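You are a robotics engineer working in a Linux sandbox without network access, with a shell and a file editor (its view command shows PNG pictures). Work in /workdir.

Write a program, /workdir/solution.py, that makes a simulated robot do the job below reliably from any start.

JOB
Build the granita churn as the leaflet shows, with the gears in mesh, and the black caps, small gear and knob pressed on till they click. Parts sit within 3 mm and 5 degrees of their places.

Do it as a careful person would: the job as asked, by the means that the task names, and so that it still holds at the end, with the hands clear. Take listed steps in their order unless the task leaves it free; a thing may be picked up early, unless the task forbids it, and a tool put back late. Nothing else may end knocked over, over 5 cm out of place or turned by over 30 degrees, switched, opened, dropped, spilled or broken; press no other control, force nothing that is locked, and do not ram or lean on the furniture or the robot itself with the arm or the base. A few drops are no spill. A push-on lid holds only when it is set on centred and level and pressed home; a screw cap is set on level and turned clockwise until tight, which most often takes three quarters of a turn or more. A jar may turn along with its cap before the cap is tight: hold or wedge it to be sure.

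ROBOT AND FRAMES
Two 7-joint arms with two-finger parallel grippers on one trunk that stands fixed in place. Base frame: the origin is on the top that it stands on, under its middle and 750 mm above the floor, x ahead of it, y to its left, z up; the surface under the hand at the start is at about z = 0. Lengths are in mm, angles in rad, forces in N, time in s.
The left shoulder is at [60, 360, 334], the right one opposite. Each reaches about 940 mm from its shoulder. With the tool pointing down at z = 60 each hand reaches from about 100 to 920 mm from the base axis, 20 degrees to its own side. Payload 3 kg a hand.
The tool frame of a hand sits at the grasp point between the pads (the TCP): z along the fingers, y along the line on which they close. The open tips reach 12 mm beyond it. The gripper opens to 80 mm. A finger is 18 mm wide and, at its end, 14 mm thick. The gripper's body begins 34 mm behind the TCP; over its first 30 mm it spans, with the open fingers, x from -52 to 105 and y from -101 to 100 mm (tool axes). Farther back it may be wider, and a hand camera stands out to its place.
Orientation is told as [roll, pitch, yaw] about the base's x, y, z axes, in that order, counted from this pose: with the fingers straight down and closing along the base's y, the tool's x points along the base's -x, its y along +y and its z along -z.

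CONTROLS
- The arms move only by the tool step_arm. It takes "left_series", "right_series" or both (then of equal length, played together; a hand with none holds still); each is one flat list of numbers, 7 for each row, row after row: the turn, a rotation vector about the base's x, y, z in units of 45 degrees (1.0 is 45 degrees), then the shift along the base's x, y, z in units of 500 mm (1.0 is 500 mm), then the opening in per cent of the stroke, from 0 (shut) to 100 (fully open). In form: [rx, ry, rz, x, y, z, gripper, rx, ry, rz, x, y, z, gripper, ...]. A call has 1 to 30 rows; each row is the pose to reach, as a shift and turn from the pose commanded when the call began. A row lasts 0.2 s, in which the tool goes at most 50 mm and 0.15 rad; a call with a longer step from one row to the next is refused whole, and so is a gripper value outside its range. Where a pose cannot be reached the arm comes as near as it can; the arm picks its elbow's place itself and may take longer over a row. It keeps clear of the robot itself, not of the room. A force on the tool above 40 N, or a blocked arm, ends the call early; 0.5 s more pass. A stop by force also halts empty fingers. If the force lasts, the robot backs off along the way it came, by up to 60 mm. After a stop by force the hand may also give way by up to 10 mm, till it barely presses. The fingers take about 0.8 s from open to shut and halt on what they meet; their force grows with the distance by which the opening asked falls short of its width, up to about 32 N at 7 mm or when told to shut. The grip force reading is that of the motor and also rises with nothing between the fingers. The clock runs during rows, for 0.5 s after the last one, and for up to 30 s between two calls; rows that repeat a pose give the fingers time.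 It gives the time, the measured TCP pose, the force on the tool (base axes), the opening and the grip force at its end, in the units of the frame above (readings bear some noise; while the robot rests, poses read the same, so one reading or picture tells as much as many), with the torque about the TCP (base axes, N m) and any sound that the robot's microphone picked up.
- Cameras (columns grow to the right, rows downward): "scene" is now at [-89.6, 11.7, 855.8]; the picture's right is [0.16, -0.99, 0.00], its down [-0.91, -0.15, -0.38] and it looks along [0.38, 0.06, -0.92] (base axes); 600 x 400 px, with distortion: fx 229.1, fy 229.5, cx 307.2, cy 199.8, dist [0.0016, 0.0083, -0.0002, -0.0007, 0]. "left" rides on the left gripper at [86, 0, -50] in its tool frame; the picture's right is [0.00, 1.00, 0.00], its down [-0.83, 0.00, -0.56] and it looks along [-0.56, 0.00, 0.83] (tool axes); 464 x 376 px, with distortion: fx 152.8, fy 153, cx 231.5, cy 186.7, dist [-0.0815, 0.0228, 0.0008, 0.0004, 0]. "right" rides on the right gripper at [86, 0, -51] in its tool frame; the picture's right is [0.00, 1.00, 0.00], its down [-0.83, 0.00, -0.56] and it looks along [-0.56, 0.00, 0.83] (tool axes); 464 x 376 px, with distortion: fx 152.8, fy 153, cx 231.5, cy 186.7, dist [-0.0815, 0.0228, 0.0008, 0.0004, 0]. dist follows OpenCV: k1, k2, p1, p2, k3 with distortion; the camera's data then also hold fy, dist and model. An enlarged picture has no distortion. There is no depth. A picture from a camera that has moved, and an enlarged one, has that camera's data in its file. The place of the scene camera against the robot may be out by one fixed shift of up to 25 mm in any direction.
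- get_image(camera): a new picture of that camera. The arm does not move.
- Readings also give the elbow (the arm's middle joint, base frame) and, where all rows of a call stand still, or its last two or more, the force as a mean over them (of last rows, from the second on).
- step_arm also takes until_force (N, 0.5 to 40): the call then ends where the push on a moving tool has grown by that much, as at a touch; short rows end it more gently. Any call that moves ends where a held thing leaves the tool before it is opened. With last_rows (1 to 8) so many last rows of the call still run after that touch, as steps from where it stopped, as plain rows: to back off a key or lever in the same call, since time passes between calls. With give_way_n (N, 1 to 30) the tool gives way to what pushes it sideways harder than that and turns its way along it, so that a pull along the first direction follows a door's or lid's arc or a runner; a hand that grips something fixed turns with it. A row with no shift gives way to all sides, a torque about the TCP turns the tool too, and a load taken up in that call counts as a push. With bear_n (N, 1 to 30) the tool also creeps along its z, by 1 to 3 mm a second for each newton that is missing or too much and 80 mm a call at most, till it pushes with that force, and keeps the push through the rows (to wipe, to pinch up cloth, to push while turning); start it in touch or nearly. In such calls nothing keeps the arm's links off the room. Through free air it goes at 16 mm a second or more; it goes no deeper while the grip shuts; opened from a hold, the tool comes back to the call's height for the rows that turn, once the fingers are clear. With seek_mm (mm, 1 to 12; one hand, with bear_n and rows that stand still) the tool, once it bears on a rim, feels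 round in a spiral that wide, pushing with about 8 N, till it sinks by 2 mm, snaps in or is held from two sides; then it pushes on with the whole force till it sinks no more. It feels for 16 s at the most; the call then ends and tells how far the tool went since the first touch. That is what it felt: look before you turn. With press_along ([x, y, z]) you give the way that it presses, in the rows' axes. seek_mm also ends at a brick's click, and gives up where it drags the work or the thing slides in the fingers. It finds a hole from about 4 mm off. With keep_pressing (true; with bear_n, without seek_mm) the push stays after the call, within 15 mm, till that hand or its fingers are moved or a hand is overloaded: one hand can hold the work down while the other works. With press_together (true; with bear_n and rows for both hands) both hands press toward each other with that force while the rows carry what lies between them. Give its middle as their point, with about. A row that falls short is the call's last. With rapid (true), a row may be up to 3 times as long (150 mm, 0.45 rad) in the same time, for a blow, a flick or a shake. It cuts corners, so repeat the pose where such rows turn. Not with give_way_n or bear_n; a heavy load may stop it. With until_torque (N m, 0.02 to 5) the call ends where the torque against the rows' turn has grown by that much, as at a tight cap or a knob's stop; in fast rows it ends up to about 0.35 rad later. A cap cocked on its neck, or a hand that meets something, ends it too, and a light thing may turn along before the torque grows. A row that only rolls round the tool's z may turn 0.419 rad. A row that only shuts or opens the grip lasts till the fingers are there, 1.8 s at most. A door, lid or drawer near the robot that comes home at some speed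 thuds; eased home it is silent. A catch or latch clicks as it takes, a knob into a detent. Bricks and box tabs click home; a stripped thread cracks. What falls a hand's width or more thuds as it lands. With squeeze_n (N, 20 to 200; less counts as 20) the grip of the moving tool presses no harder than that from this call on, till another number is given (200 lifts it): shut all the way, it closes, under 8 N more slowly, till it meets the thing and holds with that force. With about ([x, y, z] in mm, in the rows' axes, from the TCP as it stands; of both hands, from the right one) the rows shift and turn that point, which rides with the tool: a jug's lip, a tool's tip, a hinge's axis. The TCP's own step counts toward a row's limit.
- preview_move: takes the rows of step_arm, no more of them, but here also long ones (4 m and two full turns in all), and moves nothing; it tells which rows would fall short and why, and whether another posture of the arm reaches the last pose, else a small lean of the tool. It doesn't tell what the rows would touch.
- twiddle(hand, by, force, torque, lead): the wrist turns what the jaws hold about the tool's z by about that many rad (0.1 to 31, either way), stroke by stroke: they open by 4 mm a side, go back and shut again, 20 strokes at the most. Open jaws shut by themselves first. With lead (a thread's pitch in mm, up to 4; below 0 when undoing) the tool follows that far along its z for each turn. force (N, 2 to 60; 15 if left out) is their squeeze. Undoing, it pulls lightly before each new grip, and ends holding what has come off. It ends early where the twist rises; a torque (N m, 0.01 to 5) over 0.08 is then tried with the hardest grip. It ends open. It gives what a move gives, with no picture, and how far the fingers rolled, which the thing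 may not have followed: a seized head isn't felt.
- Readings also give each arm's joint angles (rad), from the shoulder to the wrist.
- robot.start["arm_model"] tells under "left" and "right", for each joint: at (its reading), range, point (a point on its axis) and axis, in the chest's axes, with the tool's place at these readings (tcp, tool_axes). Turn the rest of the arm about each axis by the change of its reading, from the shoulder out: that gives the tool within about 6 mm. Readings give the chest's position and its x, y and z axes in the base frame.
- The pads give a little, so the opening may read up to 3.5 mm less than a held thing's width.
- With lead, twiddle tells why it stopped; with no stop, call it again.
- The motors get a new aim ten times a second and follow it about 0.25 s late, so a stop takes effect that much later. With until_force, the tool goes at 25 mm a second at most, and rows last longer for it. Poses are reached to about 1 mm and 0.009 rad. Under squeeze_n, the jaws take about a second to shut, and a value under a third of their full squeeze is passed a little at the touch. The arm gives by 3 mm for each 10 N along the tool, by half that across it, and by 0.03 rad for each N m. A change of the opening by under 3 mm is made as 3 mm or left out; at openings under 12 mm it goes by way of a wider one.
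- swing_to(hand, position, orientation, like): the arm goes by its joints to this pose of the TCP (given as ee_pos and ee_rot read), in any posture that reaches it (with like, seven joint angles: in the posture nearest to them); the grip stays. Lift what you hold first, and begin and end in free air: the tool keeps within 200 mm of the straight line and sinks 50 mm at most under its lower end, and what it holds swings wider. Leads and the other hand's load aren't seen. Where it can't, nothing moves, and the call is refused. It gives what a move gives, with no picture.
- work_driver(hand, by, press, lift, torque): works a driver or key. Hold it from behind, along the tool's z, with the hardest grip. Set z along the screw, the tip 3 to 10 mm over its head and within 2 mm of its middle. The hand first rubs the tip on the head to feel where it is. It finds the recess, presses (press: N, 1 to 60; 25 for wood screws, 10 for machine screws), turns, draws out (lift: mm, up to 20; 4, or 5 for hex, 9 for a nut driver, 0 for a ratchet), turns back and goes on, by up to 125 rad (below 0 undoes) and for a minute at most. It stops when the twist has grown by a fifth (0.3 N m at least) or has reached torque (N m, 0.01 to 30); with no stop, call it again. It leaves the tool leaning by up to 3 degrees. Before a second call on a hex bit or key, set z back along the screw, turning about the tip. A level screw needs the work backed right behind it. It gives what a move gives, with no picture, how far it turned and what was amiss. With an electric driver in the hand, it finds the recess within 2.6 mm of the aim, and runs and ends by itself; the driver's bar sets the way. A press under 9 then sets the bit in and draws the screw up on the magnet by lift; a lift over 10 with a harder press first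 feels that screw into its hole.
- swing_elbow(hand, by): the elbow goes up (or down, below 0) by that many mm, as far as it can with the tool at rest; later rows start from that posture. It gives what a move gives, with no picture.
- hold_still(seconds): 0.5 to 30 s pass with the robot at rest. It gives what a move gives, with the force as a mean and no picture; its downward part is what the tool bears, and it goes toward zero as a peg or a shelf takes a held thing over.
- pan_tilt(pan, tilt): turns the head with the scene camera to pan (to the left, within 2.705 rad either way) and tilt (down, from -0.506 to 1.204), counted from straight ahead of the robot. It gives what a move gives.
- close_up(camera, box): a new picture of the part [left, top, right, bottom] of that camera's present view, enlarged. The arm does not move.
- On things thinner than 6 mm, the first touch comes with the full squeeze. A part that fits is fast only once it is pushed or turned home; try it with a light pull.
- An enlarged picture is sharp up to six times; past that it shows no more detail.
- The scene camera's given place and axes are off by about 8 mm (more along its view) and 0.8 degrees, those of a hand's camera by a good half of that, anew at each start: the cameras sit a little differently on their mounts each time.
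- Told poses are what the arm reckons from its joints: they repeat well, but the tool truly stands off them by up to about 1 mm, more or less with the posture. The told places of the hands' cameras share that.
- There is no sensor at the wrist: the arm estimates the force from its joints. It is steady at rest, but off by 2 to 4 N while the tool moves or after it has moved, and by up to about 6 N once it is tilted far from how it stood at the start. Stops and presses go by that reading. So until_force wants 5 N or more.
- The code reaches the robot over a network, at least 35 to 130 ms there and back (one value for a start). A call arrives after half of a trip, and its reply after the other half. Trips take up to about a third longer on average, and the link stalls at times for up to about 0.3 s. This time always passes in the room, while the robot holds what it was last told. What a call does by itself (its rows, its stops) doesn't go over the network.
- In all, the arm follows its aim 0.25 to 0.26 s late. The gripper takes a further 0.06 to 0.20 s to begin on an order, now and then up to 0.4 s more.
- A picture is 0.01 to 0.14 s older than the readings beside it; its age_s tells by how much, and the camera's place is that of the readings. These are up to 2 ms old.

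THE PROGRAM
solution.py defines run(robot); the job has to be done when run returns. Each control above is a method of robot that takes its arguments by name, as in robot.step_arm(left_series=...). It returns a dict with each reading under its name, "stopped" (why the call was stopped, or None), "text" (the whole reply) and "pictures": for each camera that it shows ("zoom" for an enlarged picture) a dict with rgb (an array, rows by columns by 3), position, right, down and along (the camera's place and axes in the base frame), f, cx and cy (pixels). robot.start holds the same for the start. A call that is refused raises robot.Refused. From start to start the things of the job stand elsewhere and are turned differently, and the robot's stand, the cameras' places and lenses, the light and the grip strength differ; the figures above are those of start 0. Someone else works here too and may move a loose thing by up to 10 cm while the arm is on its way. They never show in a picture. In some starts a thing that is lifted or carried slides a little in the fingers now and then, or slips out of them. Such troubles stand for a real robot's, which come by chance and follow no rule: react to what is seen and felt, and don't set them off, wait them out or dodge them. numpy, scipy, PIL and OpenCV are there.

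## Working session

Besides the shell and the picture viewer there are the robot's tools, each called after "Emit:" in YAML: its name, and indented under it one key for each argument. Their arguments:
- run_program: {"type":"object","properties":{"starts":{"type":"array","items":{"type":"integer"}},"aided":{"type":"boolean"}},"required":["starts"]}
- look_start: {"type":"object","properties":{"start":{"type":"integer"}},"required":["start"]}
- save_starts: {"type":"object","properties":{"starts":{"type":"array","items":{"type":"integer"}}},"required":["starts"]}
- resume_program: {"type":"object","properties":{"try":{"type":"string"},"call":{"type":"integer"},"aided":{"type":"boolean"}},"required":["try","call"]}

Start 0 reads:
clock: 0.0
left_ee_pos: [537.4, 124.7, 348.7]
left_ee_rot: [0.0, 0.0, 0.0]
left_force: [0.0, 0.0, 0.0]
left_wrist_torque: [0.0, 0.0, 0.0]
left_finger_gap: 79.9
left_finger_force: 0.0
left_joint angles: [0.361, -0.059, 0.094, 2.094, 0.007, 1.107, 0.454]
left_elbow: [116.9, 330.0, 653.9]
right_ee_pos: [414.7, -376.2, 379.3]
right_ee_rot: [0.0, 0.0, 0.0]
right_force: [0.0, 0.0, 0.0]
right_wrist_torque: [0.0, 0.0, 0.0]
right_finger_gap: 79.9
right_finger_force: 0.0
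right_joint angles: [-0.005, -0.639, -0.033, 2.55, -0.021, 1.232, -0.024]
right_elbow: [-62.1, -361.9, 636.9]
chest position: [-0.0, -0.1, 334.1]
chest axes: [[1.0, 0.0, 0.0], [0.0, 1.0, 0.0], [0.0, 0.0, 1.0]]
head pan, tilt: [0.164, 1.176]
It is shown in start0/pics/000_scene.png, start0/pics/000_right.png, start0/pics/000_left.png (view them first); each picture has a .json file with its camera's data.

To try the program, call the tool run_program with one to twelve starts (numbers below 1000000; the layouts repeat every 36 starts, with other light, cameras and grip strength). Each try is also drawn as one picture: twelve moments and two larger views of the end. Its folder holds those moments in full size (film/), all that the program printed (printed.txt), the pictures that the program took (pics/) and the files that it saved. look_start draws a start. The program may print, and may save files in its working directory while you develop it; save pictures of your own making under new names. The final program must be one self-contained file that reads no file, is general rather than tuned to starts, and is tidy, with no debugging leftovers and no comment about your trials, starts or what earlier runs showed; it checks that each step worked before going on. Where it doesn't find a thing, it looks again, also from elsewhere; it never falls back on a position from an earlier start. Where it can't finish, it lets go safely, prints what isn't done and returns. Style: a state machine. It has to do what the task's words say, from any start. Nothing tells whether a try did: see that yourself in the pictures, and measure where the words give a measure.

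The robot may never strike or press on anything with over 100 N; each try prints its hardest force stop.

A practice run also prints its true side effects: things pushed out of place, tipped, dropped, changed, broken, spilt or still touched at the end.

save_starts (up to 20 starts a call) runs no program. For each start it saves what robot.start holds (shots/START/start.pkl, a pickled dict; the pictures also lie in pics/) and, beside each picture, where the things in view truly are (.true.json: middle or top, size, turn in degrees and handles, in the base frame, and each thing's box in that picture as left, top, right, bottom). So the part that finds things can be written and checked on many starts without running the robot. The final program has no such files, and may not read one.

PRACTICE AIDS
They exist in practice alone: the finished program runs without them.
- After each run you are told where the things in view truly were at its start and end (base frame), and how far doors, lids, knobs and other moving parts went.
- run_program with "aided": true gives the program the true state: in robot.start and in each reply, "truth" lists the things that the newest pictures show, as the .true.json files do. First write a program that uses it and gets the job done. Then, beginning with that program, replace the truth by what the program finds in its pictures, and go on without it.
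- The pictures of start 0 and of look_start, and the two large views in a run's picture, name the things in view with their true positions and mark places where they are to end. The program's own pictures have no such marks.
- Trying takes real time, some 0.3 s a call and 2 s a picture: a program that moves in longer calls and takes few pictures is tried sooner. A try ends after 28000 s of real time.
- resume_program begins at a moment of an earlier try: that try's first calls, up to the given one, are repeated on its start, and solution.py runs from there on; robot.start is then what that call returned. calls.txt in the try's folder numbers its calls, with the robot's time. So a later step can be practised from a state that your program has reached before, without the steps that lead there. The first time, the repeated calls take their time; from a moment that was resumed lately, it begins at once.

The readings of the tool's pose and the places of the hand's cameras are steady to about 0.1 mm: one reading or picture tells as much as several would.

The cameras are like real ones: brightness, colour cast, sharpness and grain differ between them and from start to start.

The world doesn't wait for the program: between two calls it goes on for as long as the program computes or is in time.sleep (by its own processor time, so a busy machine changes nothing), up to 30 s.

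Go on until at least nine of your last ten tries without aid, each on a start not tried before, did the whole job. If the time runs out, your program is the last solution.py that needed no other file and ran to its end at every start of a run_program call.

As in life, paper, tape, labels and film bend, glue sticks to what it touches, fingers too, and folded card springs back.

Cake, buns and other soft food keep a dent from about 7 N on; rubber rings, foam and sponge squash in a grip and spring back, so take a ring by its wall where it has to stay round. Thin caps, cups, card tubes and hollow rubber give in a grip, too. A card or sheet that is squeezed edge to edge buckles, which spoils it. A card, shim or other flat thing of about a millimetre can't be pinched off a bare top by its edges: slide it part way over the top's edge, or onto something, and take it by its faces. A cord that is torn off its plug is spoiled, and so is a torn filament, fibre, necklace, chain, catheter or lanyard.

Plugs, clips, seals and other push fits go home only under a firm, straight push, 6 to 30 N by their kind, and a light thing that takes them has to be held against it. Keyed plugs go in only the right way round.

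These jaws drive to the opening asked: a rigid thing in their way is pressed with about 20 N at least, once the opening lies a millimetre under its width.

```bash
cd /workdir; ls -laR . | head -50; cat start0/pics/*.json; nproc; free -g; python3 -c "import cv2, scipy, numpy; print(cv2.__version__, scipy.__version__, numpy.__version__)"
```

```text
.:
total 16
drwxr-xr-x  4 agent agent 4096 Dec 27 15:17 .
drwxr-xr-x 22 root  root  4096 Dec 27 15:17 ..
drwxr-xr-x  2 agent agent 4096 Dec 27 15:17 pics
drwxr-xr-x  3 agent agent 4096 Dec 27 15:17 start0

./pics:
total 8
drwxr-xr-x 2 agent agent 4096 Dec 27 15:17 .
drwxr-xr-x 4 agent agent 4096 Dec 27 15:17 ..

./start0:
total 12
drwxr-xr-x 3 agent agent 4096 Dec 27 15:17 .
drwxr-xr-x 4 agent agent 4096 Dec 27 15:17 ..
drwxr-xr-x 2 agent agent 4096 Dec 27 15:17 pics

./start0/pics:
total 896
drwxr-xr-x 2 agent agent   4096 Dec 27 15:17 .
drwxr-xr-x 3 agent agent   4096 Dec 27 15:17 ..
-rw-r--r-- 1 agent agent    271 Jan  1  1970 000_left.json
-rw-r--r-- 1 agent agent 237092 Jan  1  1970 000_left.png
-rw-r--r-- 1 agent agent    272 Jan  1  1970 000_right.json
-rw-r--r-- 1 agent agent 283241 Jan  1  1970 000_right.png
-rw-r--r-- 1 agent agent    273 Jan  1  1970 000_scene.json
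-rw-r--r-- 1 agent agent 371991 Jan  1  1970 000_scene.png
{"position": [451.0, 124.5, 400.0], "right": [-0.0017, 1.0, -0.0004], "down": [0.8273, 0.0017, 0.5617], "along": [0.5617, 0.0006, -0.8273], "f": 152.8, "cx": 231.5, "cy": 186.7, "fy": 153.0, "dist": [-0.0815, 0.0228, 0.0008, 0.0004, 0], "model": "radial", "age_s": 0.038}{"position": [329.0, -376.1, 430.0], "right": [-0.0017, 1.0, -0.0001], "down": [0.8276, 0.0015, 0.5613], "along": [0.5613, 0.0008, -0.8276], "f": 152.8, "cx": 231.5, "cy": 186.7, "fy": 153.0, "dist": [-0.0815, 0.0228, 0.0008, 0.0004, 0], "model": "radial", "age_s": 0.037}{"position": [-89.6, 11.7, 855.8], "right": [0.1633, -0.9866, 0.0], "down": [-0.9107, -0.1508, -0.3847], "along": [0.3795, 0.0628, -0.9231], "f": 229.1, "cx": 307.2, "cy": 199.8, "fy": 229.5, "dist": [0.0016, 0.0083, -0.0002, -0.0007, 0], "model": "radial", "age_s": 0.032}2
               total        used        free      shared  buff/cache   available
Mem:               3           0           3           0           0           3
Swap:              0           0           0
4.12.0 1.16.1 2.3.5
```

View /workdir/start0/pics/000_scene.png

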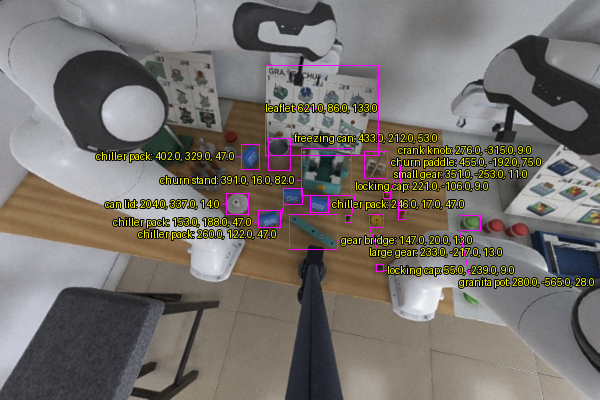

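View /workdir/start0/pics/000_right.png

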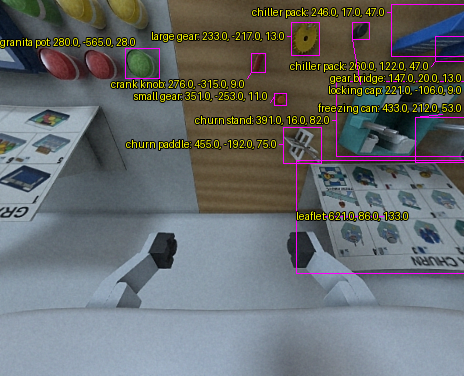

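View /workdir/start0/pics/000_left.png

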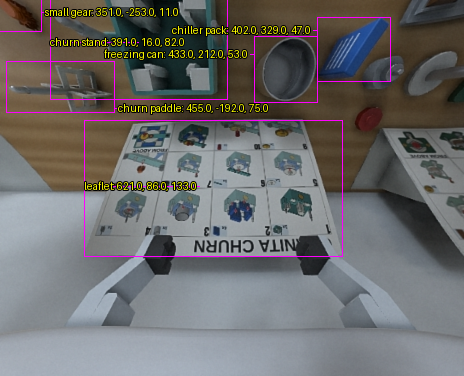

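Emit:
save_starts:
  starts: [0,1,2,3,4,5,6,7,8,9,10,11,12,13,14,15,16,17]

```text
shots/0: start.pkl, pics/000_scene.true.json, pics/000_right.true.json, pics/000_left.true.json
shots/1: start.pkl, pics/000_scene.true.json, pics/000_right.true.json, pics/000_left.true.json
shots/2: start.pkl, pics/000_scene.true.json, pics/000_right.true.json, pics/000_left.true.json
shots/3: start.pkl, pics/000_scene.true.json, pics/000_right.true.json, pics/000_left.true.json
shots/4: start.pkl, pics/000_scene.true.json, pics/000_right.true.json, pics/000_left.true.json
shots/5: start.pkl, pics/000_scene.true.json, pics/000_right.true.json, pics/000_left.true.json
shots/6: start.pkl, pics/000_scene.true.json, pics/000_right.true.json, pics/000_left.true.json
shots/7: start.pkl, pics/000_scene.true.json, pics/000_right.true.json, pics/000_left.true.json
shots/8: start.pkl, pics/000_scene.true.json, pics/000_right.true.json, pics/000_left.true.json
shots/9: start.pkl, pics/000_scene.true.json, pics/000_right.true.json, pics/000_left.true.json
shots/10: start.pkl, pics/000_scene.true.json, pics/000_right.true.json, pics/000_left.true.json
shots/11: start.pkl, pics/000_scene.true.json, pics/000_right.true.json, pics/000_left.true.json
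shots/12: start.pkl, pics/000_scene.true.json, pics/000_right.true.json, pics/000_left.true.json
shots/13: start.pkl, pics/000_scene.true.json, pics/000_right.true.json, pics/000_left.true.json
shots/14: start.pkl, pics/000_scene.true.json, pics/000_right.true.json, pics/000_left.true.json
shots/15: start.pkl, pics/000_scene.true.json, pics/000_right.true.json, pics/000_left.true.json
shots/16: start.pkl, pics/000_scene.true.json, pics/000_right.true.json, pics/000_left.true.json
shots/17: start.pkl, pics/000_scene.true.json, pics/000_right.true.json, pics/000_left.true.json
```

Emit:
save_starts:
  starts: [18,19,20,21,22,23,24,25,26,27,28,29,30,31,32,33,34,35]

```text
shots/18: start.pkl, pics/000_scene.true.json, pics/000_right.true.json, pics/000_left.true.json
shots/19: start.pkl, pics/000_scene.true.json, pics/000_right.true.json, pics/000_left.true.json
shots/20: start.pkl, pics/000_scene.true.json, pics/000_right.true.json, pics/000_left.true.json
shots/21: start.pkl, pics/000_scene.true.json, pics/000_right.true.json, pics/000_left.true.json
shots/22: start.pkl, pics/000_scene.true.json, pics/000_right.true.json, pics/000_left.true.json
shots/23: start.pkl, pics/000_scene.true.json, pics/000_right.true.json, pics/000_left.true.json
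shots/24: start.pkl, pics/000_scene.true.json, pics/000_right.true.json, pics/000_left.true.json
shots/25: start.pkl, pics/000_scene.true.json, pics/000_right.true.json, pics/000_left.true.json
shots/26: start.pkl, pics/000_scene.true.json, pics/000_right.true.json, pics/000_left.true.json
shots/27: start.pkl, pics/000_scene.true.json, pics/000_right.true.json, pics/000_left.true.json
shots/28: start.pkl, pics/000_scene.true.json, pics/000_right.true.json, pics/000_left.true.json
shots/29: start.pkl, pics/000_scene.true.json, pics/000_right.true.json, pics/000_left.true.json
shots/30: start.pkl, pics/000_scene.true.json, pics/000_right.true.json, pics/000_left.true.json
shots/31: start.pkl, pics/000_scene.true.json, pics/000_right.true.json, pics/000_left.true.json
shots/32: start.pkl, pics/000_scene.true.json, pics/000_right.true.json, pics/000_left.true.json
shots/33: start.pkl, pics/000_scene.true.json, pics/000_right.true.json, pics/000_left.true.json
shots/34: start.pkl, pics/000_scene.true.json, pics/000_right.true.json, pics/000_left.true.json
shots/35: start.pkl, pics/000_scene.true.json, pics/000_right.true.json, pics/000_left.true.json
```

```bash
cd /workdir; ls shots/0 shots/0/pics; python3 -c "
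import json
d=json.load(open('shots/0/pics/000_scene.true.json'))
print(type(d))
for t in (d if isinstance(d,list) else d.items()): print(t)
import pickle
s=pickle.load(open('shots/0/start.pkl','rb'))
for k,v in s.items():
    if k=='pictures':
        for c,p in v.items(): print(c,{a:(b if a!='rgb' else b.shape) for a,b in p.items()})
    else: print(k,v)
"
```

```text
shots/0:
pics
start.pkl

shots/0/pics:
000_left.json
000_left.png
000_left.true.json
000_right.json
000_right.png
000_right.true.json
000_scene.json
000_scene.png
000_scene.true.json
<class 'dict'>
('time_s', 0.0)
('things', [{'name': 'churn stand', 'centre': [391.0, 16.0, 82.0], 'size': [192.0, 149.0, 163.0], 'yaw': -91.0, 'tilt': 0, 'foot_top_z': [0.0, 163.0], 'box': [301, 148, 351, 195]}, {'name': 'chiller pack', 'centre': [246.0, 17.0, 47.0], 'size': [66.0, 20.0, 94.0], 'yaw': -96.0, 'tilt': 0, 'foot_top_z': [0.0, 94.0], 'box': [310, 195, 328, 212]}, {'name': 'chiller pack', 'centre': [402.0, 329.0, 47.0], 'size': [66.0, 20.0, 94.0], 'yaw': 159.0, 'tilt': 0, 'foot_top_z': [0.0, 94.0], 'box': [241, 144, 259, 169]}, {'name': 'chiller pack', 'centre': [260.0, 122.0, 47.0], 'size': [66.0, 20.0, 94.0], 'yaw': -88.0, 'tilt': 0, 'foot_top_z': [0.0, 94.0], 'box': [283, 188, 302, 204]}, {'name': 'chiller pack', 'centre': [153.0, 188.0, 47.0], 'size': [66.0, 20.0, 94.0], 'yaw': 117.0, 'tilt': 0, 'foot_top_z': [0.0, 94.0], 'box': [258, 210, 280, 227]}, {'name': 'freezing can', 'centre': [433.0, 212.0, 53.0], 'size': [84.0, 84.0, 105.0], 'yaw': 134.0, 'tilt': 0, 'foot_top_z': [0.0, 105.0], 'box': [268, 138, 290, 170]}, {'name': 'churn paddle', 'centre': [455.0, -192.0, 75.0], 'size': [74.0, 74.0, 149.0], 'yaw': -15.0, 'tilt': 0, 'foot_top_z': [0.0, 149.0], 'box': [364, 151, 387, 178]}, {'name': 'can lid', 'centre':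 [204.0, 337.0, 14.0], 'size': [86.0, 86.0, 27.0], 'yaw': 14.0, 'tilt': 0, 'foot_top_z': [0.0, 27.0], 'box': [226, 193, 248, 214]}, {'name': 'gear bridge', 'centre': [147.0, 20.0, 13.0], 'size': [198.0, 30.0, 26.0], 'yaw': -114.0, 'tilt': 0, 'foot_top_z': [0.0, 26.0], 'box': [289, 214, 337, 249]}, {'name': 'large gear', 'centre': [233.0, -217.0, 13.0], 'size': [51.0, 51.0, 26.0], 'yaw': -87.0, 'tilt': 0, 'foot_top_z': [0.0, 26.0], 'box': [369, 214, 383, 227]}, {'name': 'locking cap', 'centre': [221.0, -106.0, 9.0], 'size': [20.0, 20.0, 18.0], 'yaw': -68.0, 'tilt': 0, 'foot_top_z': [0.0, 18.0], 'box': [345, 215, 351, 222]}, {'name': 'locking cap', 'centre': [55.0, -239.0, 9.0], 'size': [20.0, 20.0, 18.0], 'yaw': -131.0, 'tilt': 0, 'foot_top_z': [0.0, 18.0], 'box': [376, 264, 383, 271]}, {'name': 'small gear', 'centre': [351.0, -253.0, 11.0], 'size': [27.0, 27.0, 22.0], 'yaw': 113.0, 'tilt': 0, 'foot_top_z': [0.0, 22.0], 'box': [383, 192, 390, 198]}, {'name': 'crank knob', 'centre': [276.0, -315.0, 9.0], 'size': [19.0, 19.0, 33.0], 'yaw': -19.0, 'tilt': 87, 'foot_top_z': [-2.0, 19.0], 'box': [398, 210, 405, 219]}, {'name': 'leaflet', 'centre': [621.0, 86.0, 133.0], 'size': [420.0, 193.0, 265.0], 'yaw': -89.0, 'tilt': 0, 'foot_top_z': [0.0, 265.0], 'box': [265, 65, 378, 155]}, {'name': 'granita pot', 'centre': [280.0, -565.0, 28.0], 'size': [47.0, 47.0, 55.0], 'yaw': -90.0, 'tilt': 0, 'foot_top_z': [0.0, 55.0], 'box': [459, 215, 480, 230]}])
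stopped None
text clock: 0.0
left_ee_pos: [537.4, 124.7, 348.7]
left_ee_rot: [0.0, 0.0, 0.0]
left_force: [0.0, 0.0, 0.0]
left_wrist_torque: [0.0, 0.0, 0.0]
left_finger_gap: 79.9
left_finger_force: 0.0
left_joint angles: [0.361, -0.059, 0.094, 2.094, 0.007, 1.107, 0.454]
left_elbow: [116.9, 330.0, 653.9]
right_ee_pos: [414.7, -376.2, 379.3]
right_ee_rot: [0.0, 0.0, 0.0]
right_force: [0.0, 0.0, 0.0]
right_wrist_torque: [0.0, 0.0, 0.0]
right_finger_gap: 79.9
right_finger_force: 0.0
right_joint angles: [-0.005, -0.639, -0.033, 2.55, -0.021, 1.232, -0.024]
right_elbow: [-62.1, -361.9, 636.9]
chest position: [-0.0, -0.1, 334.1]
chest axes: [[1.0, 0.0, 0.0], [0.0, 1.0, 0.0], [0.0, 0.0, 1.0]]
head pan, tilt: [0.164, 1.176]
clock 0.0
left_ee_pos [537.4, 124.7, 348.7]
left_ee_rot [0.0, 0.0, 0.0]
left_force [0.0, 0.0, 0.0]
left_wrist_torque [0.0, 0.0, 0.0]
left_finger_gap 79.9
left_finger_force 0.0
left_joint angles [0.361, -0.059, 0.094, 2.094, 0.007, 1.107, 0.454]
left_elbow [116.9, 330.0, 653.9]
right_ee_pos [414.7, -376.2, 379.3]
right_ee_rot [0.0, 0.0, 0.0]
right_force [0.0, 0.0, 0.0]
right_wrist_torque [0.0, 0.0, 0.0]
right_finger_gap 79.9
right_finger_force 0.0
right_joint angles [-0.005, -0.639, -0.033, 2.55, -0.021, 1.232, -0.024]
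right_elbow [-62.1, -361.9, 636.9]
chest position [-0.0, -0.1, 334.1]
chest axes [[1.0, 0.0, 0.0], [0.0, 1.0, 0.0], [0.0, 0.0, 1.0]]
head pan, tilt [0.164, 1.176]
scene {'position': array([-89.6,  11.7, 855.8]), 'right': array([ 0.1633, -0.9866,  0.    ]), 'down': array([-0.9107, -0.1508, -0.3847]), 'along': array([ 0.3795,  0.0628, -0.9231]), 'f': 229.1, 'cx': 307.2, 'cy': 199.8, 'fy': 229.5, 'dist': array([ 0.0016,  0.0083, -0.0002, -0.0007,  0.    ]), 'model': 'radial', 'age_s': 0.032, 'rgb': (400, 600, 3)}
right {'position': array([ 329. , -376.1,  430. ]), 'right': array([-1.7e-03,  1.0e+00, -1.0e-04]), 'down': array([0.8276, 0.0015, 0.5613]), 'along': array([ 5.613e-01,  8.000e-04, -8.276e-01]), 'f': 152.8, 'cx': 231.5, 'cy': 186.7, 'fy': 153.0, 'dist': array([-0.0815,  0.0228,  0.0008,  0.0004,  0.    ]), 'model': 'radial', 'age_s': 0.037, 'rgb': (376, 464, 3)}
left {'position': array([451. , 124.5, 400. ]), 'right': array([-1.7e-03,  1.0e+00, -4.0e-04]), 'down': array([0.8273, 0.0017, 0.5617]), 'along': array([ 5.617e-01,  6.000e-04, -8.273e-01]), 'f': 152.8, 'cx': 231.5, 'cy': 186.7, 'fy': 153.0, 'dist': array([-0.0815,  0.0228,  0.0008,  0.0004,  0.    ]), 'model': 'radial', 'age_s': 0.038, 'rgb': (376, 464, 3)}
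arm_model {'left': {'at': [0.36216, -0.05864, 0.09425, 2.09422, 0.00646, 1.10584, 0.45344], 'range': [[-2.86234, 2.86234], [-1.72788, 1.72788], [-2.86234, 2.86234], [0.10472, 3.03687], [-2.86234, 2.86234], [-0.57596, 3.12414], [-3.64774, 2.07694]], 'point': [[60.0, 360.0, 0.0], [60.0, 360.0, 0.0], [42.7, 366.6, 315.5], [116.6, 330.3, 320.3], [458.2, 163.3, 221.8], [458.2, 163.3, 221.8], [537.3, 124.7, 114.8]], 'axis': [[0.0, 0.0, -1.0], [0.3542, 0.9352, 0.0], [0.0548, -0.0207, -0.9983], [0.4405, 0.8978, 0.0055], [-0.8035, 0.3915, 0.4484], [0.4379, 0.899, -0.0003], [0.0002, 0.0002, 1.0]], 'slides': [False, False, False, False, False, False, False], 'tcp': [537.3, 124.7, 14.8], 'tool_axes': [[-1.0, -0.0002, 0.0002], [-0.0002, 1.0, -0.0002], [-0.0002, -0.0002, -1.0]]}, 'right': {'at': [-0.00506, -0.63949, -0.03351, 2.5501, -0.02147, 1.2315, -0.02513], 'range': [[-2.86234, 2.86234], [-1.72788, 1.72788], [-2.86234, 2.86234], [0.10472, 3.03687], [-2.86234, 2.86234], [-0.57596, 3.12414], [-3.64774, 2.07694]], 'point': [[60.0, -360.0, 0.0], [60.0, -360.0, 0.0], [-128.6, -359.0, 253.6], [-62.5, -362.1, 302.8], [326.9, -373.6, 252.5], [326.9, -373.6, 252.5], [414.8, -375.8, 145.5]], 'axis': [[0.0, 0.0, 1.0], [0.0051, 1.0, 0.0], [-0.5968, 0.0031, 0.8024], [0.0321, 0.9993, 0.02], [0.9425, -0.0236, -0.3334], [0.0249, 0.9997, -0.0002], [-0.0006, -0.0001, -1.0]], 'slides': [False, False, False, False, False, False, False], 'tcp': [414.8, -375.8, 45.5], 'tool_axes': [[-1.0, -0.0002, 0.0006], [-0.0002, 1.0, -0.0001], [-0.0006, -0.0001, -1.0]]}}
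```

```bash
cd /workdir; cat > solution.py <<'EOF'
import numpy as np, os
from PIL import Image
def run(robot):
    print(os.getcwd(), os.path.exists('/workdir/start0'))
    def mv(d, hand='left', n=8):
        rows=[]
        for i in range(1,n+1):
            rows += [0,0,0]+[float(x)*i/n/500 for x in d]+[100]
        return robot.step_arm(**{hand+'_series':rows})
    r=mv([-130,-40,0])
    print(r['text']); print(r.keys(), r['pictures'].keys())
    r=robot.get_image(camera='left')
    print(r['text'])
    for box in ([100,150,232,270],[232,150,364,270],[130,180,200,240]):
        r=robot.close_up(camera='left', box=box)
        print(r['text'], {k:(v if k!='rgb' else v.shape) for k,v in r['pictures']['zoom'].items()})
    r=mv([0,350,50],n=10)
    r=robot.get_image(camera='scene')
    for box in ([260,60,385,160],[262,62,322,110],[320,62,380,110],[262,105,322,155],[320,105,380,155],[290,135,365,200],[220,130,320,230],[330,140,430,280]):
        r=robot.close_up(camera='scene', box=box)
        print(r['text'], {k:(v if k!='rgb' else v.shape) for k,v in r['pictures']['zoom'].items()})
EOF
```

```text
(no output)
```

Emit:
run_program:
  starts: [0]

```text
start 0: the program ran to its end; ended at 6 s after 15 calls; force stops 0; side effects: none; picture: runs/003_start0/film.png
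truly, at the start (base frame, mm): churn stand middle [391.0, 16.0, 82.0], turned -91.0 degrees; chiller pack middle [246.0, 17.0, 47.0], turned -96.0 degrees; chiller pack middle [402.0, 329.0, 47.0], turned 159.0 degrees; chiller pack middle [260.0, 122.0, 47.0], turned -88.0 degrees; chiller pack middle [153.0, 188.0, 47.0], turned 117.0 degrees; freezing can middle [433.0, 212.0, 53.0], turned 134.0 degrees; churn paddle middle [455.0, -192.0, 75.0], turned -15.0 degrees; can lid middle [204.0, 337.0, 14.0], turned 14.0 degrees; gear bridge middle [147.0, 20.0, 13.0], turned -114.0 degrees; large gear middle [233.0, -217.0, 13.0], turned -87.0 degrees; locking cap middle [221.0, -106.0, 9.0], turned -68.0 degrees; locking cap middle [55.0, -239.0, 9.0], turned -131.0 degrees; small gear middle [351.0, -253.0, 11.0], turned 113.0 degrees; crank knob middle [276.0, -315.0, 9.0], turned -19.0 degrees; leaflet middle [621.0, 86.0, 133.0], turned -89.0 degrees; granita pot middle [280.0, -565.0, 28.0], turned -90.0 degrees
truly, at the end (base frame, mm): churn stand middle [391.0, 16.0, 82.0], turned -91.0 degrees; chiller pack middle [246.0, 17.0, 47.0], turned -96.0 degrees; chiller pack middle [402.0, 329.0, 47.0], turned 159.0 degrees; chiller pack middle [260.0, 122.0, 47.0], turned -88.0 degrees; chiller pack middle [153.0, 188.0, 47.0], turned 117.0 degrees; freezing can middle [433.0, 212.0, 53.0], turned 134.0 degrees; churn paddle middle [455.0, -192.0, 75.0], turned -15.0 degrees; can lid middle [204.0, 337.0, 14.0], turned 14.0 degrees; gear bridge middle [147.0, 20.0, 13.0], turned -114.0 degrees; large gear middle [233.0, -217.0, 13.0], turned -87.0 degrees; locking cap middle [221.0, -106.0, 9.0], turned -68.0 degrees; locking cap middle [55.0, -239.0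, 9.0], turned -131.0 degrees; small gear middle [351.0, -253.0, 11.0], turned 113.0 degrees; crank knob middle [276.0, -315.0, 9.0], turned -19.0 degrees; oak stave middle [340.0, 464.0, 47.0], turned -90.0 degrees; press spindle middle [425.0, 435.0, 31.0], turned -90.0 degrees
.5619,  0.001 , -0.8272]), 'f': 930.7, 'cx': 650.8, 'cy': 42.6, 'age_s': 0.026, 'rgb': (380, 464, 3)}
3.98 times; it has an f, cx and cy of its own {'position': array([-89.6,  11.7, 855.8]), 'right': array([ 0.1634, -0.9866,  0.    ]), 'down': array([-0.9106, -0.1508, -0.3847]), 'along': array([ 0.3795,  0.0628, -0.9231]), 'f': 910.9, 'cx': 238.9, 'cy': 553.5, 'age_s': 0.041, 'rgb': (396, 600, 3)}
8.28 times; it has an f, cx and cy of its own {'position': array([-89.6,  11.7, 855.8]), 'right': array([ 0.1634, -0.9866,  0.    ]), 'down': array([-0.9107, -0.1508, -0.3847]), 'along': array([ 0.3795,  0.0629, -0.9231]), 'f': 1897.1, 'cx': 425.2, 'cy': 1137.0, 'age_s': 0.034, 'rgb': (396, 600, 3)}
8.29 times; it has an f, cx and cy of its own {'position': array([-89.6,  11.7, 855.8]), 'right': array([ 0.1634, -0.9866,  0.    ]), 'down': array([-0.9107, -0.1508, -0.3847]), 'along': array([ 0.3795,  0.0628, -0.9231]), 'f': 1900.3, 'cx': -55.3, 'cy': 1138.9, 'age_s': 0.037, 'rgb': (396, 600, 3)}
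7.95 times; it has an f, cx and cy of its own {'position': array([-89.6,  11.7, 855.8]), 'right': array([ 0.1634, -0.9866,  0.    ]), 'down': array([-0.9107, -0.1508, -0.3847]), 'along': array([ 0.3795,  0.0628, -0.9231]), 'f': 1820.3, 'cx': 420.1, 'cy': 751.0, 'age_s': 0.031, 'rgb': (396, 600, 3)}
7.95 times; it has an f, cx and cy of its own {'position': array([-89.6,  11.7, 855.8]), 'right': array([ 0.1634, -0.9866,  0.    ]), 'down': array([-0.9107, -0.1508, -0.3847]), 'along': array([ 0.3795,  0.0628, -0.9231]), 'f': 1820.3, 'cx': -40.4, 'cy': 751.0, 'age_s': 0.024, 'rgb': (396, 600, 3)}
6.10 times; it has an f, cx and cy of its own {'position': array([-89.6,  11.7, 855.8]), 'right': array([ 0.1634, -0.9866,  0.    ]), 'down': array([-0.9107, -0.1508, -0.3847]), 'along': array([ 0.3795,  0.0628, -0.9231]), 'f': 1396.8, 'cx': 176.1, 'cy': 394.1, 'age_s': 0.027, 'rgb': (396, 600, 3)}
3.96 times; it has an f, cx and cy of its own {'position': array([-89.6,  11.7, 855.8]), 'right': array([ 0.1634, -0.9866,  0.    ]), 'down': array([-0.9107, -0.1508, -0.3847]), 'along': array([ 0.3795,  0.0628, -0.9231]), 'f': 907.9, 'cx': 447.0, 'cy': 276.0, 'age_s': 0.021, 'rgb': (396, 600, 3)}
2.83 times; it has an f, cx and cy of its own {'position': array([-89.6,  11.7, 855.8]), 'right': array([ 0.1634, -0.9866,  0.    ]), 'down': array([-0.9107, -0.1508, -0.3847]), 'along': array([ 0.3795,  0.0628, -0.9231]), 'f': 648.8, 'cx': 93.8, 'cy': 168.9, 'age_s': 0.047, 'rgb': (396, 600, 3)}
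```

```bash
cd /workdir; ls runs/003_start0 runs/003_start0/*/; head -c 1500 runs/003_start0/printed.txt; cat runs/003_start0/calls.txt
```

```text
runs/003_start0:
calls.txt
film
film.png
pics
printed.txt
solution.py

runs/003_start0/film/:
00_0s.png
01_0s.png
02_0s.png
03_5s.png
04_5s.png
05_5s.png
06_5s.png
07_5s.png
08_5s.png
09_6s.png
10_6s.png
11_6s.png

runs/003_start0/pics/:
000_left.json
000_left.png
000_right.json
000_right.png
000_scene.json
000_scene.png
002_left.json
002_left.png
003_zoom.json
003_zoom.png
004_zoom.json
004_zoom.png
005_zoom.json
005_zoom.png
007_scene.json
007_scene.png
008_zoom.json
008_zoom.png
009_zoom.json
009_zoom.png
010_zoom.json
010_zoom.png
011_zoom.json
011_zoom.png
012_zoom.json
012_zoom.png
013_zoom.json
013_zoom.png
014_zoom.json
014_zoom.png
015_zoom.json
015_zoom.png
/workdir/runs/003_start0 True
clock: 2.1
left_ee_pos: [407.2, 84.6, 348.9]
left_ee_rot: [0.0, -0.002, 0.0]
left_force: [1.0, -1.2, -0.1]
left_wrist_torque: [0.23, 0.2, 0.2]
left_finger_gap: 79.9
left_finger_force: 0.1
left_joint angles: [0.45, -0.335, 0.204, 2.377, 0.073, 1.093, 0.611]
left_elbow: [27.9, 357.1, 659.1]
right_ee_pos: [414.7, -376.1, 379.3]
right_ee_rot: [0.0, 0.0, 0.0]
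right_force: [0.0, 0.0, 0.0]
right_wrist_torque: [0.0, -0.01, 0.0]
right_finger_gap: 79.9
right_finger_force: 0.1
right_joint angles: [-0.005, -0.639, -0.033, 2.55, -0.021, 1.232, -0.024]
right_elbow: [-62.1, -361.9, 636.9]
left joints allow a turn about the tool's z of: [5.061, -1.571]
chest position: [-0.0, -0.1, 334.1]
chest axes: [[1.0, 0.0, 0.0], [0.0, 1.0, 0.0], [0.0, 0.0, 1.0]]
head pan, tilt: [0.164, 1.176]
dict_keys(['stopped', 'text', 'clock', 'left_ee_pos', 'left_ee_rot', 'left_force', 'left_wrist_torque', 'left_finger_gap', 'left_finger_force', 'left_joint angles', 'left_elbow', 'right_ee_pos', 'right_ee_rot', 'right_force', 'right_wrist_torque', 'right_finger_gap', 'right_finger_force', 'right_joint angles', 'right_elbow', "left joints allow a turn about the tool's z of", 'chest position', 'chest axes', 'head pan, tilt', 'pictures']) dict_keys([])
taken
2.98 times; it has an f, cx and cy of its own {'position': array([321. ,  84.4, 399.5]), 'right': array([-0.0024,  1.    , -0.    ]), 'down': array([0.827 , 0.002 , 0.5621]), 'along': array([ 0.5621,  0.0013, -0.827 ]), 'f': 455.3, 'c1 2.1 s step_arm
2 2.2 s get_image
3 2.3 s close_up
4 2.3 s close_up
5 2.4 s close_up
6 5.0 s step_arm
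7 5.0 s get_image
8 5.1 s close_up
9 5.1 s close_up
10 5.2 s close_up
11 5.3 s close_up
12 5.3 s close_up
13 5.4 s close_up
14 5.5 s close_up
15 5.5 s close_up
```

```bash
cd /workdir; cat > mont.py <<'EOF'
import sys, cv2, numpy as np
def mont(out, files, cols=2, scale=1.0, rot=False):
    ims=[cv2.imread(f) if isinstance(f,str) else f for f in files]
    if rot: ims=[i[::-1,::-1] for i in ims]
    ims=[cv2.resize(i,None,fx=scale,fy=scale,interpolation=cv2.INTER_CUBIC if scale>1 else cv2.INTER_AREA) for i in ims]
    h=max(i.shape[0] for i in ims); w=max(i.shape[1] for i in ims)
    rows=(len(ims)+cols-1)//cols
    M=np.zeros((rows*h,cols*w,3),np.uint8)
    for k,i in enumerate(ims):
        r,c=divmod(k,cols); M[r*h:r*h+i.shape[0],c*w:c*w+i.shape[1]]=i
    cv2.imwrite(out,M)
if __name__=='__main__':
    a=sys.argv
    mont(a[1],a[5:],int(a[2]),float(a[3]),int(a[4]))
EOF
P=runs/003_start0/pics; python3 mont.py /tmp/a.png 2 1.2 0 $P/009_zoom.png $P/010_zoom.png $P/011_zoom.png $P/012_zoom.png;  python3 mont.py /tmp/b.png 2 1.2 0 $P/008_zoom.png $P/013_zoom.png $P/014_zoom.png $P/015_zoom.png
```

```text
(no output)
```

View /tmp/a.png

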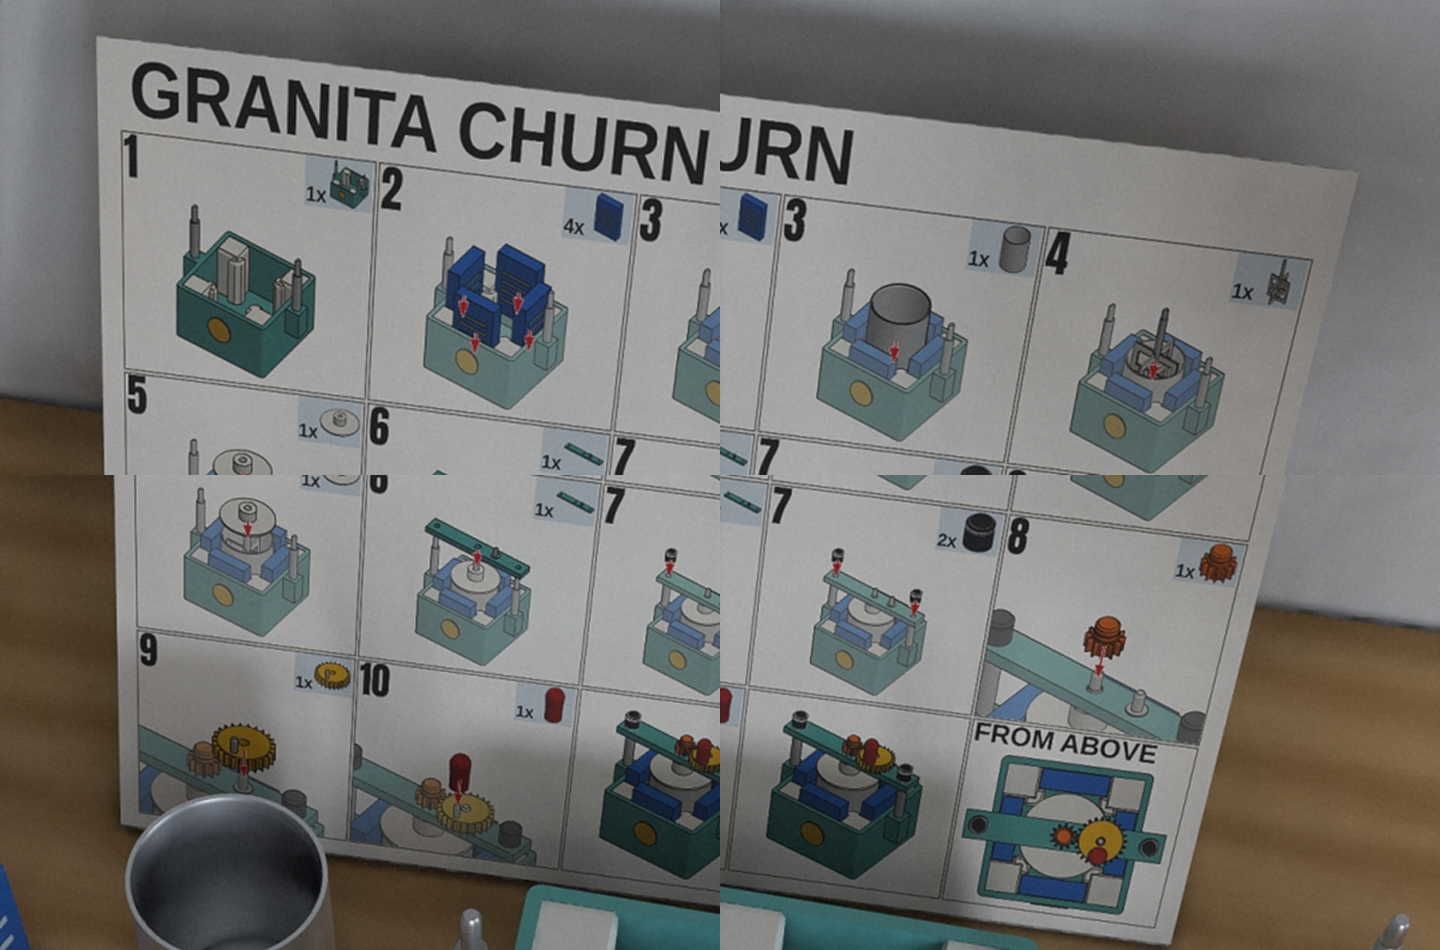

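View /tmp/b.png

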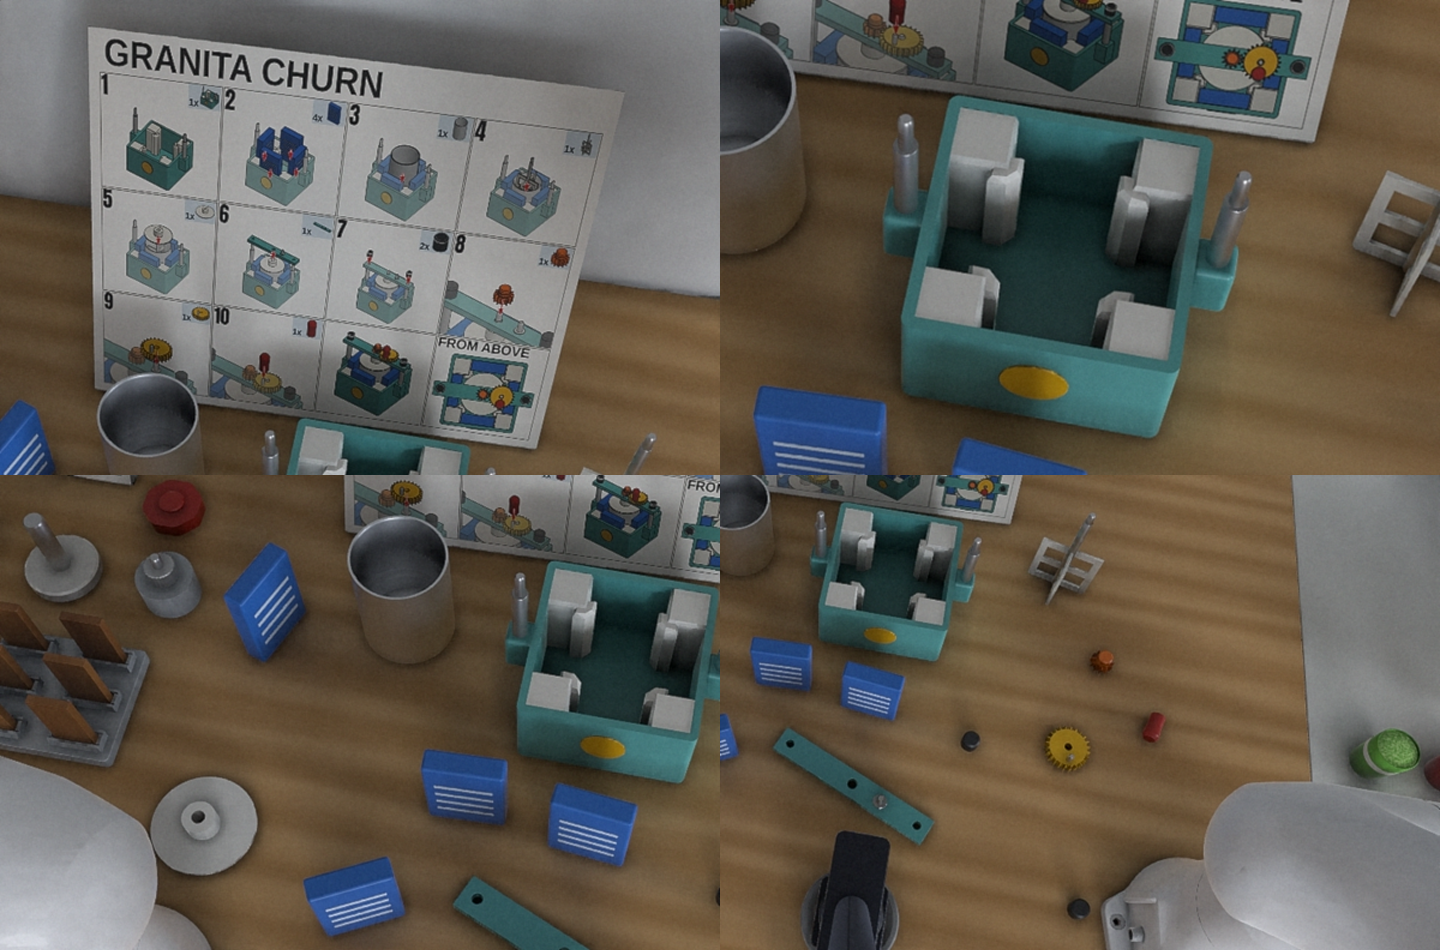

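```bash
cd /workdir; cat > stat.py <<'EOF'
import json, collections, numpy as np
D=collections.defaultdict(list)
for s in range(36):
    seen={}
    for c in ('scene','left','right'):
        d=json.load(open(f'shots/{s}/pics/000_{c}.true.json'))
        for t in d['things']:
            seen[(t['name'],tuple(t['centre']))]=t
    cnt=collections.Counter(k[0] for k in seen)
    for k,t in seen.items(): D[k[0]].append((s,t))
    st=[t for k,t in seen.items() if k[0]=='churn stand'][0]
    kn=[t for k,t in seen.items() if k[0]=='crank knob']
    print(s,st['centre'],st['yaw'],[(t['centre'],t['yaw'],t['tilt']) for t in kn], {k:v for k,v in cnt.items() if k in('chiller pack','locking cap')}, len(seen))
for n,l in D.items():
    c=np.array([t['centre'] for s,t in l]); 
    print(n,len(l),c.min(0),c.max(0),set(tuple(t['size']) for s,t in l) if len(set(tuple(t['size']) for s,t in l))<5 else 'many', set(t['tilt'] for s,t in l), set(k for s,t in l for k in t)-{'name','centre','size','yaw','tilt','foot_top_z','box'})
EOF
mv stat.py lay.py; python3 lay.py
```

```text
0 [391.0, 16.0, 82.0] -91.0 [([276.0, -315.0, 9.0], -19.0, 87)] {'chiller pack': 4, 'locking cap': 2} 16
1 [362.0, 7.0, 82.0] -83.0 [([187.0, -58.0, 9.0], 124.0, 87)] {'chiller pack': 4, 'locking cap': 2} 16
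2 [355.0, -149.0, 82.0] -89.0 [([271.0, -458.0, 9.0], -35.0, 87)] {'chiller pack': 4, 'locking cap': 2} 16
3 [436.0, -65.0, 82.0] 92.0 [([214.0, -126.0, 9.0], 100.0, 87)] {'chiller pack': 4, 'locking cap': 2} 15
4 [305.0, -58.0, 82.0] -91.0 [([159.0, -213.0, 9.0], 173.0, 87)] {'chiller pack': 4, 'locking cap': 2} 16
5 [411.0, 3.0, 82.0] -110.0 [([256.0, -215.0, 9.0], -159.0, 87)] {'chiller pack': 4, 'locking cap': 2} 16
6 [369.0, -380.0, 82.0] -90.0 [([158.0, -298.0, 9.0], -62.0, 87)] {'chiller pack': 4, 'locking cap': 2} 16
7 [354.0, -223.0, 82.0] -92.0 [([275.0, -412.0, 9.0], -9.0, 87)] {'chiller pack': 4, 'locking cap': 1} 16
8 [407.0, -56.0, 82.0] 165.0 [([316.0, -266.0, 9.0], -71.0, 87)] {'chiller pack': 4, 'locking cap': 2} 16
9 [410.0, 18.0, 82.0] -75.0 [([88.0, -39.0, 9.0], -60.0, 87)] {'chiller pack': 4, 'locking cap': 2} 16
10 [354.0, -471.0, 82.0] -177.0 [([145.0, -449.0, 9.0], -171.0, 87)] {'chiller pack': 4, 'locking cap': 2} 16
11 [385.0, -69.0, 82.0] -86.0 [([239.0, -383.0, 9.0], -9.0, 87)] {'chiller pack': 4, 'locking cap': 2} 16
12 [369.0, -130.0, 82.0] -90.0 [([465.0, -371.0, 9.0], 141.0, 87)] {'chiller pack': 4, 'locking cap': 2} 16
13 [391.0, -111.0, 82.0] 3.0 [([278.0, -408.0, 9.0], 72.0, 87)] {'chiller pack': 4, 'locking cap': 2} 16
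14 [392.0, 3.0, 82.0] -83.0 [([226.0, -173.0, 9.0], 108.0, 87)] {'chiller pack': 4, 'locking cap': 2} 16
15 [350.0, 25.0, 82.0] -87.0 [([170.0, 169.0, 9.0], 16.0, 87)] {'chiller pack': 4, 'locking cap': 2} 16
16 [429.0, -10.0, 82.0] 88.0 [([301.0, -283.0, 9.0], -125.0, 87)] {'chiller pack': 4, 'locking cap': 2} 16
17 [366.0, -71.0, 82.0] -83.0 [([235.0, -490.0, 9.0], 140.0, 87)] {'chiller pack': 4, 'locking cap': 2} 16
18 [417.0, -102.0, 82.0] -81.0 [([211.0, -341.0, 9.0], -116.0, 87)] {'chiller pack': 4, 'locking cap': 2} 16
19 [395.0, 12.0, 82.0] -90.0 [([149.0, -128.0, 9.0], -53.0, 87)] {'chiller pack': 4, 'locking cap': 2} 16
20 [392.0, 24.0, 82.0] 171.0 [([402.0, -99.0, 9.0], 35.0, 87)] {'chiller pack': 4, 'locking cap': 2} 16
21 [364.0, -127.0, 82.0] -92.0 [([266.0, -276.0, 9.0], -26.0, 87)] {'chiller pack': 4, 'locking cap': 2} 16
22 [389.0, 13.0, 82.0] 13.0 [([456.0, -332.0, 9.0], 132.0, 87)] {'chiller pack': 4, 'locking cap': 2} 16
23 [383.0, -69.0, 82.0] -92.0 [([327.0, -448.0, 9.0], -3.0, 87)] {'chiller pack': 4, 'locking cap': 2} 16
24 [390.0, -150.0, 82.0] -91.0 [([416.0, -436.0, 9.0], -121.0, 87)] {'chiller pack': 4, 'locking cap': 2} 16
25 [408.0, 42.0, 82.0] -12.0 [([332.0, -313.0, 9.0], 134.0, 87)] {'chiller pack': 4, 'locking cap': 2} 16
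26 [369.0, 20.0, 82.0] -90.0 [([394.0, -262.0, 9.0], 3.0, 87)] {'chiller pack': 4, 'locking cap': 2} 16
27 [411.0, -49.0, 82.0] -80.0 [([347.0, -311.0, 9.0], -56.0, 87)] {'chiller pack': 4, 'locking cap': 2} 16
28 [393.0, -474.0, 82.0] -87.0 [([442.0, -670.0, 9.0], 58.0, 87)] {'chiller pack': 4, 'locking cap': 1} 16
29 [363.0, -18.0, 82.0] -85.0 [([385.0, -400.0, 9.0], -152.0, 87)] {'chiller pack': 4, 'locking cap': 2} 16
30 [405.0, -41.0, 82.0] -101.0 [([570.0, -281.0, 9.0], 8.0, 87)] {'chiller pack': 4, 'locking cap': 2} 16
31 [388.0, -403.0, 82.0] -88.0 [([392.0, -678.0, 9.0], 110.0, 87)] {'chiller pack': 4, 'locking cap': 2} 16
32 [395.0, 19.0, 82.0] -83.0 [([216.0, -179.0, 9.0], 165.0, 87)] {'chiller pack': 4, 'locking cap': 2} 16
33 [357.0, 62.0, 82.0] -97.0 [([408.0, -80.0, 9.0], 172.0, 87)] {'chiller pack': 3, 'locking cap': 2} 16
34 [331.0, -19.0, 82.0] 131.0 [([481.0, -49.0, 9.0], -87.0, 87)] {'chiller pack': 4, 'locking cap': 2} 16
35 [410.0, -34.0, 82.0] 80.0 [([350.0, -302.0, 9.0], -132.0, 87)] {'chiller pack': 4, 'locking cap': 2} 15
churn stand 36 [ 305. -474.   82.] [436.  62.  82.] {(192.0, 149.0, 163.0)} {0} set()
chiller pack 143 [  49. -480.   47.] [583. 399.  47.] {(66.0, 20.0, 94.0)} {0} set()
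freezing can 36 [ 131. -322.   53.] [549. 323.  53.] {(84.0, 84.0, 105.0)} {0} set()
churn paddle 35 [  85. -764.   75.] [523. -25.  75.] {(74.0, 74.0, 149.0)} {0} set()
can lid 36 [ 100. -302.   14.] [323. 337.  14.] {(86.0, 86.0, 27.0)} {0} set()
gear bridge 36 [  96. -660.   13.] [340.  88.  13.] {(198.0, 30.0, 26.0)} {0} set()
large gear 36 [  47. -785.   13.] [510.  82.  13.] {(51.0, 51.0, 26.0)} {0} set()
locking cap 70 [  55. -801.    9.] [474. -65.   9.] {(20.0, 20.0, 18.0)} {0} set()
small gear 36 [  81. -770.   11.] [505. 166.  11.] {(27.0, 27.0, 22.0)} {0} set()
crank knob 36 [  88. -678.    9.] [570. 169.   9.] {(19.0, 19.0, 33.0)} {87} set()
leaflet 32 [ 574. -187.  133.] [633.  86. 133.] {(420.0, 193.0, 265.0)} {0} set()
granita pot 16 [ 195. -765.   28.] [ 280. -515.   28.] {(47.0, 47.0, 55.0)} {0} set()
press spindle 15 [375. -65.  31.] [425. 435.  31.] {(28.0, 28.0, 54.0)} {0} set()
handwheel 7 [465. -40.   9.] [515. 510.   9.] {(54.0, 54.0, 18.0)} {0} set()
spindle holder 2 [425. -65.  15.] [425.  35.  15.] {(48.0, 48.0, 30.0)} {0} set()
pot lid 2 [  20. -965.    9.] [ 105. -965.    9.] {(54.0, 54.0, 17.0)} {0} set()
```

```bash
cd /workdir; python3 - <<'EOF'
import cv2
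from mont import mont
for k,rng in enumerate(([1,2,3,6,7,8,10,13,15],[20,24,28,30,31,33,34,35,17])):
    ims=[]
    for s in rng:
        im=cv2.imread(f'shots/{s}/pics/000_scene.png'); cv2.putText(im,str(s),(5,25),0,0.9,(0,0,255),2); ims.append(im)
    mont(f'/tmp/m{k}.png',ims,3,1.0)
EOF
```

```text
(no output)
```

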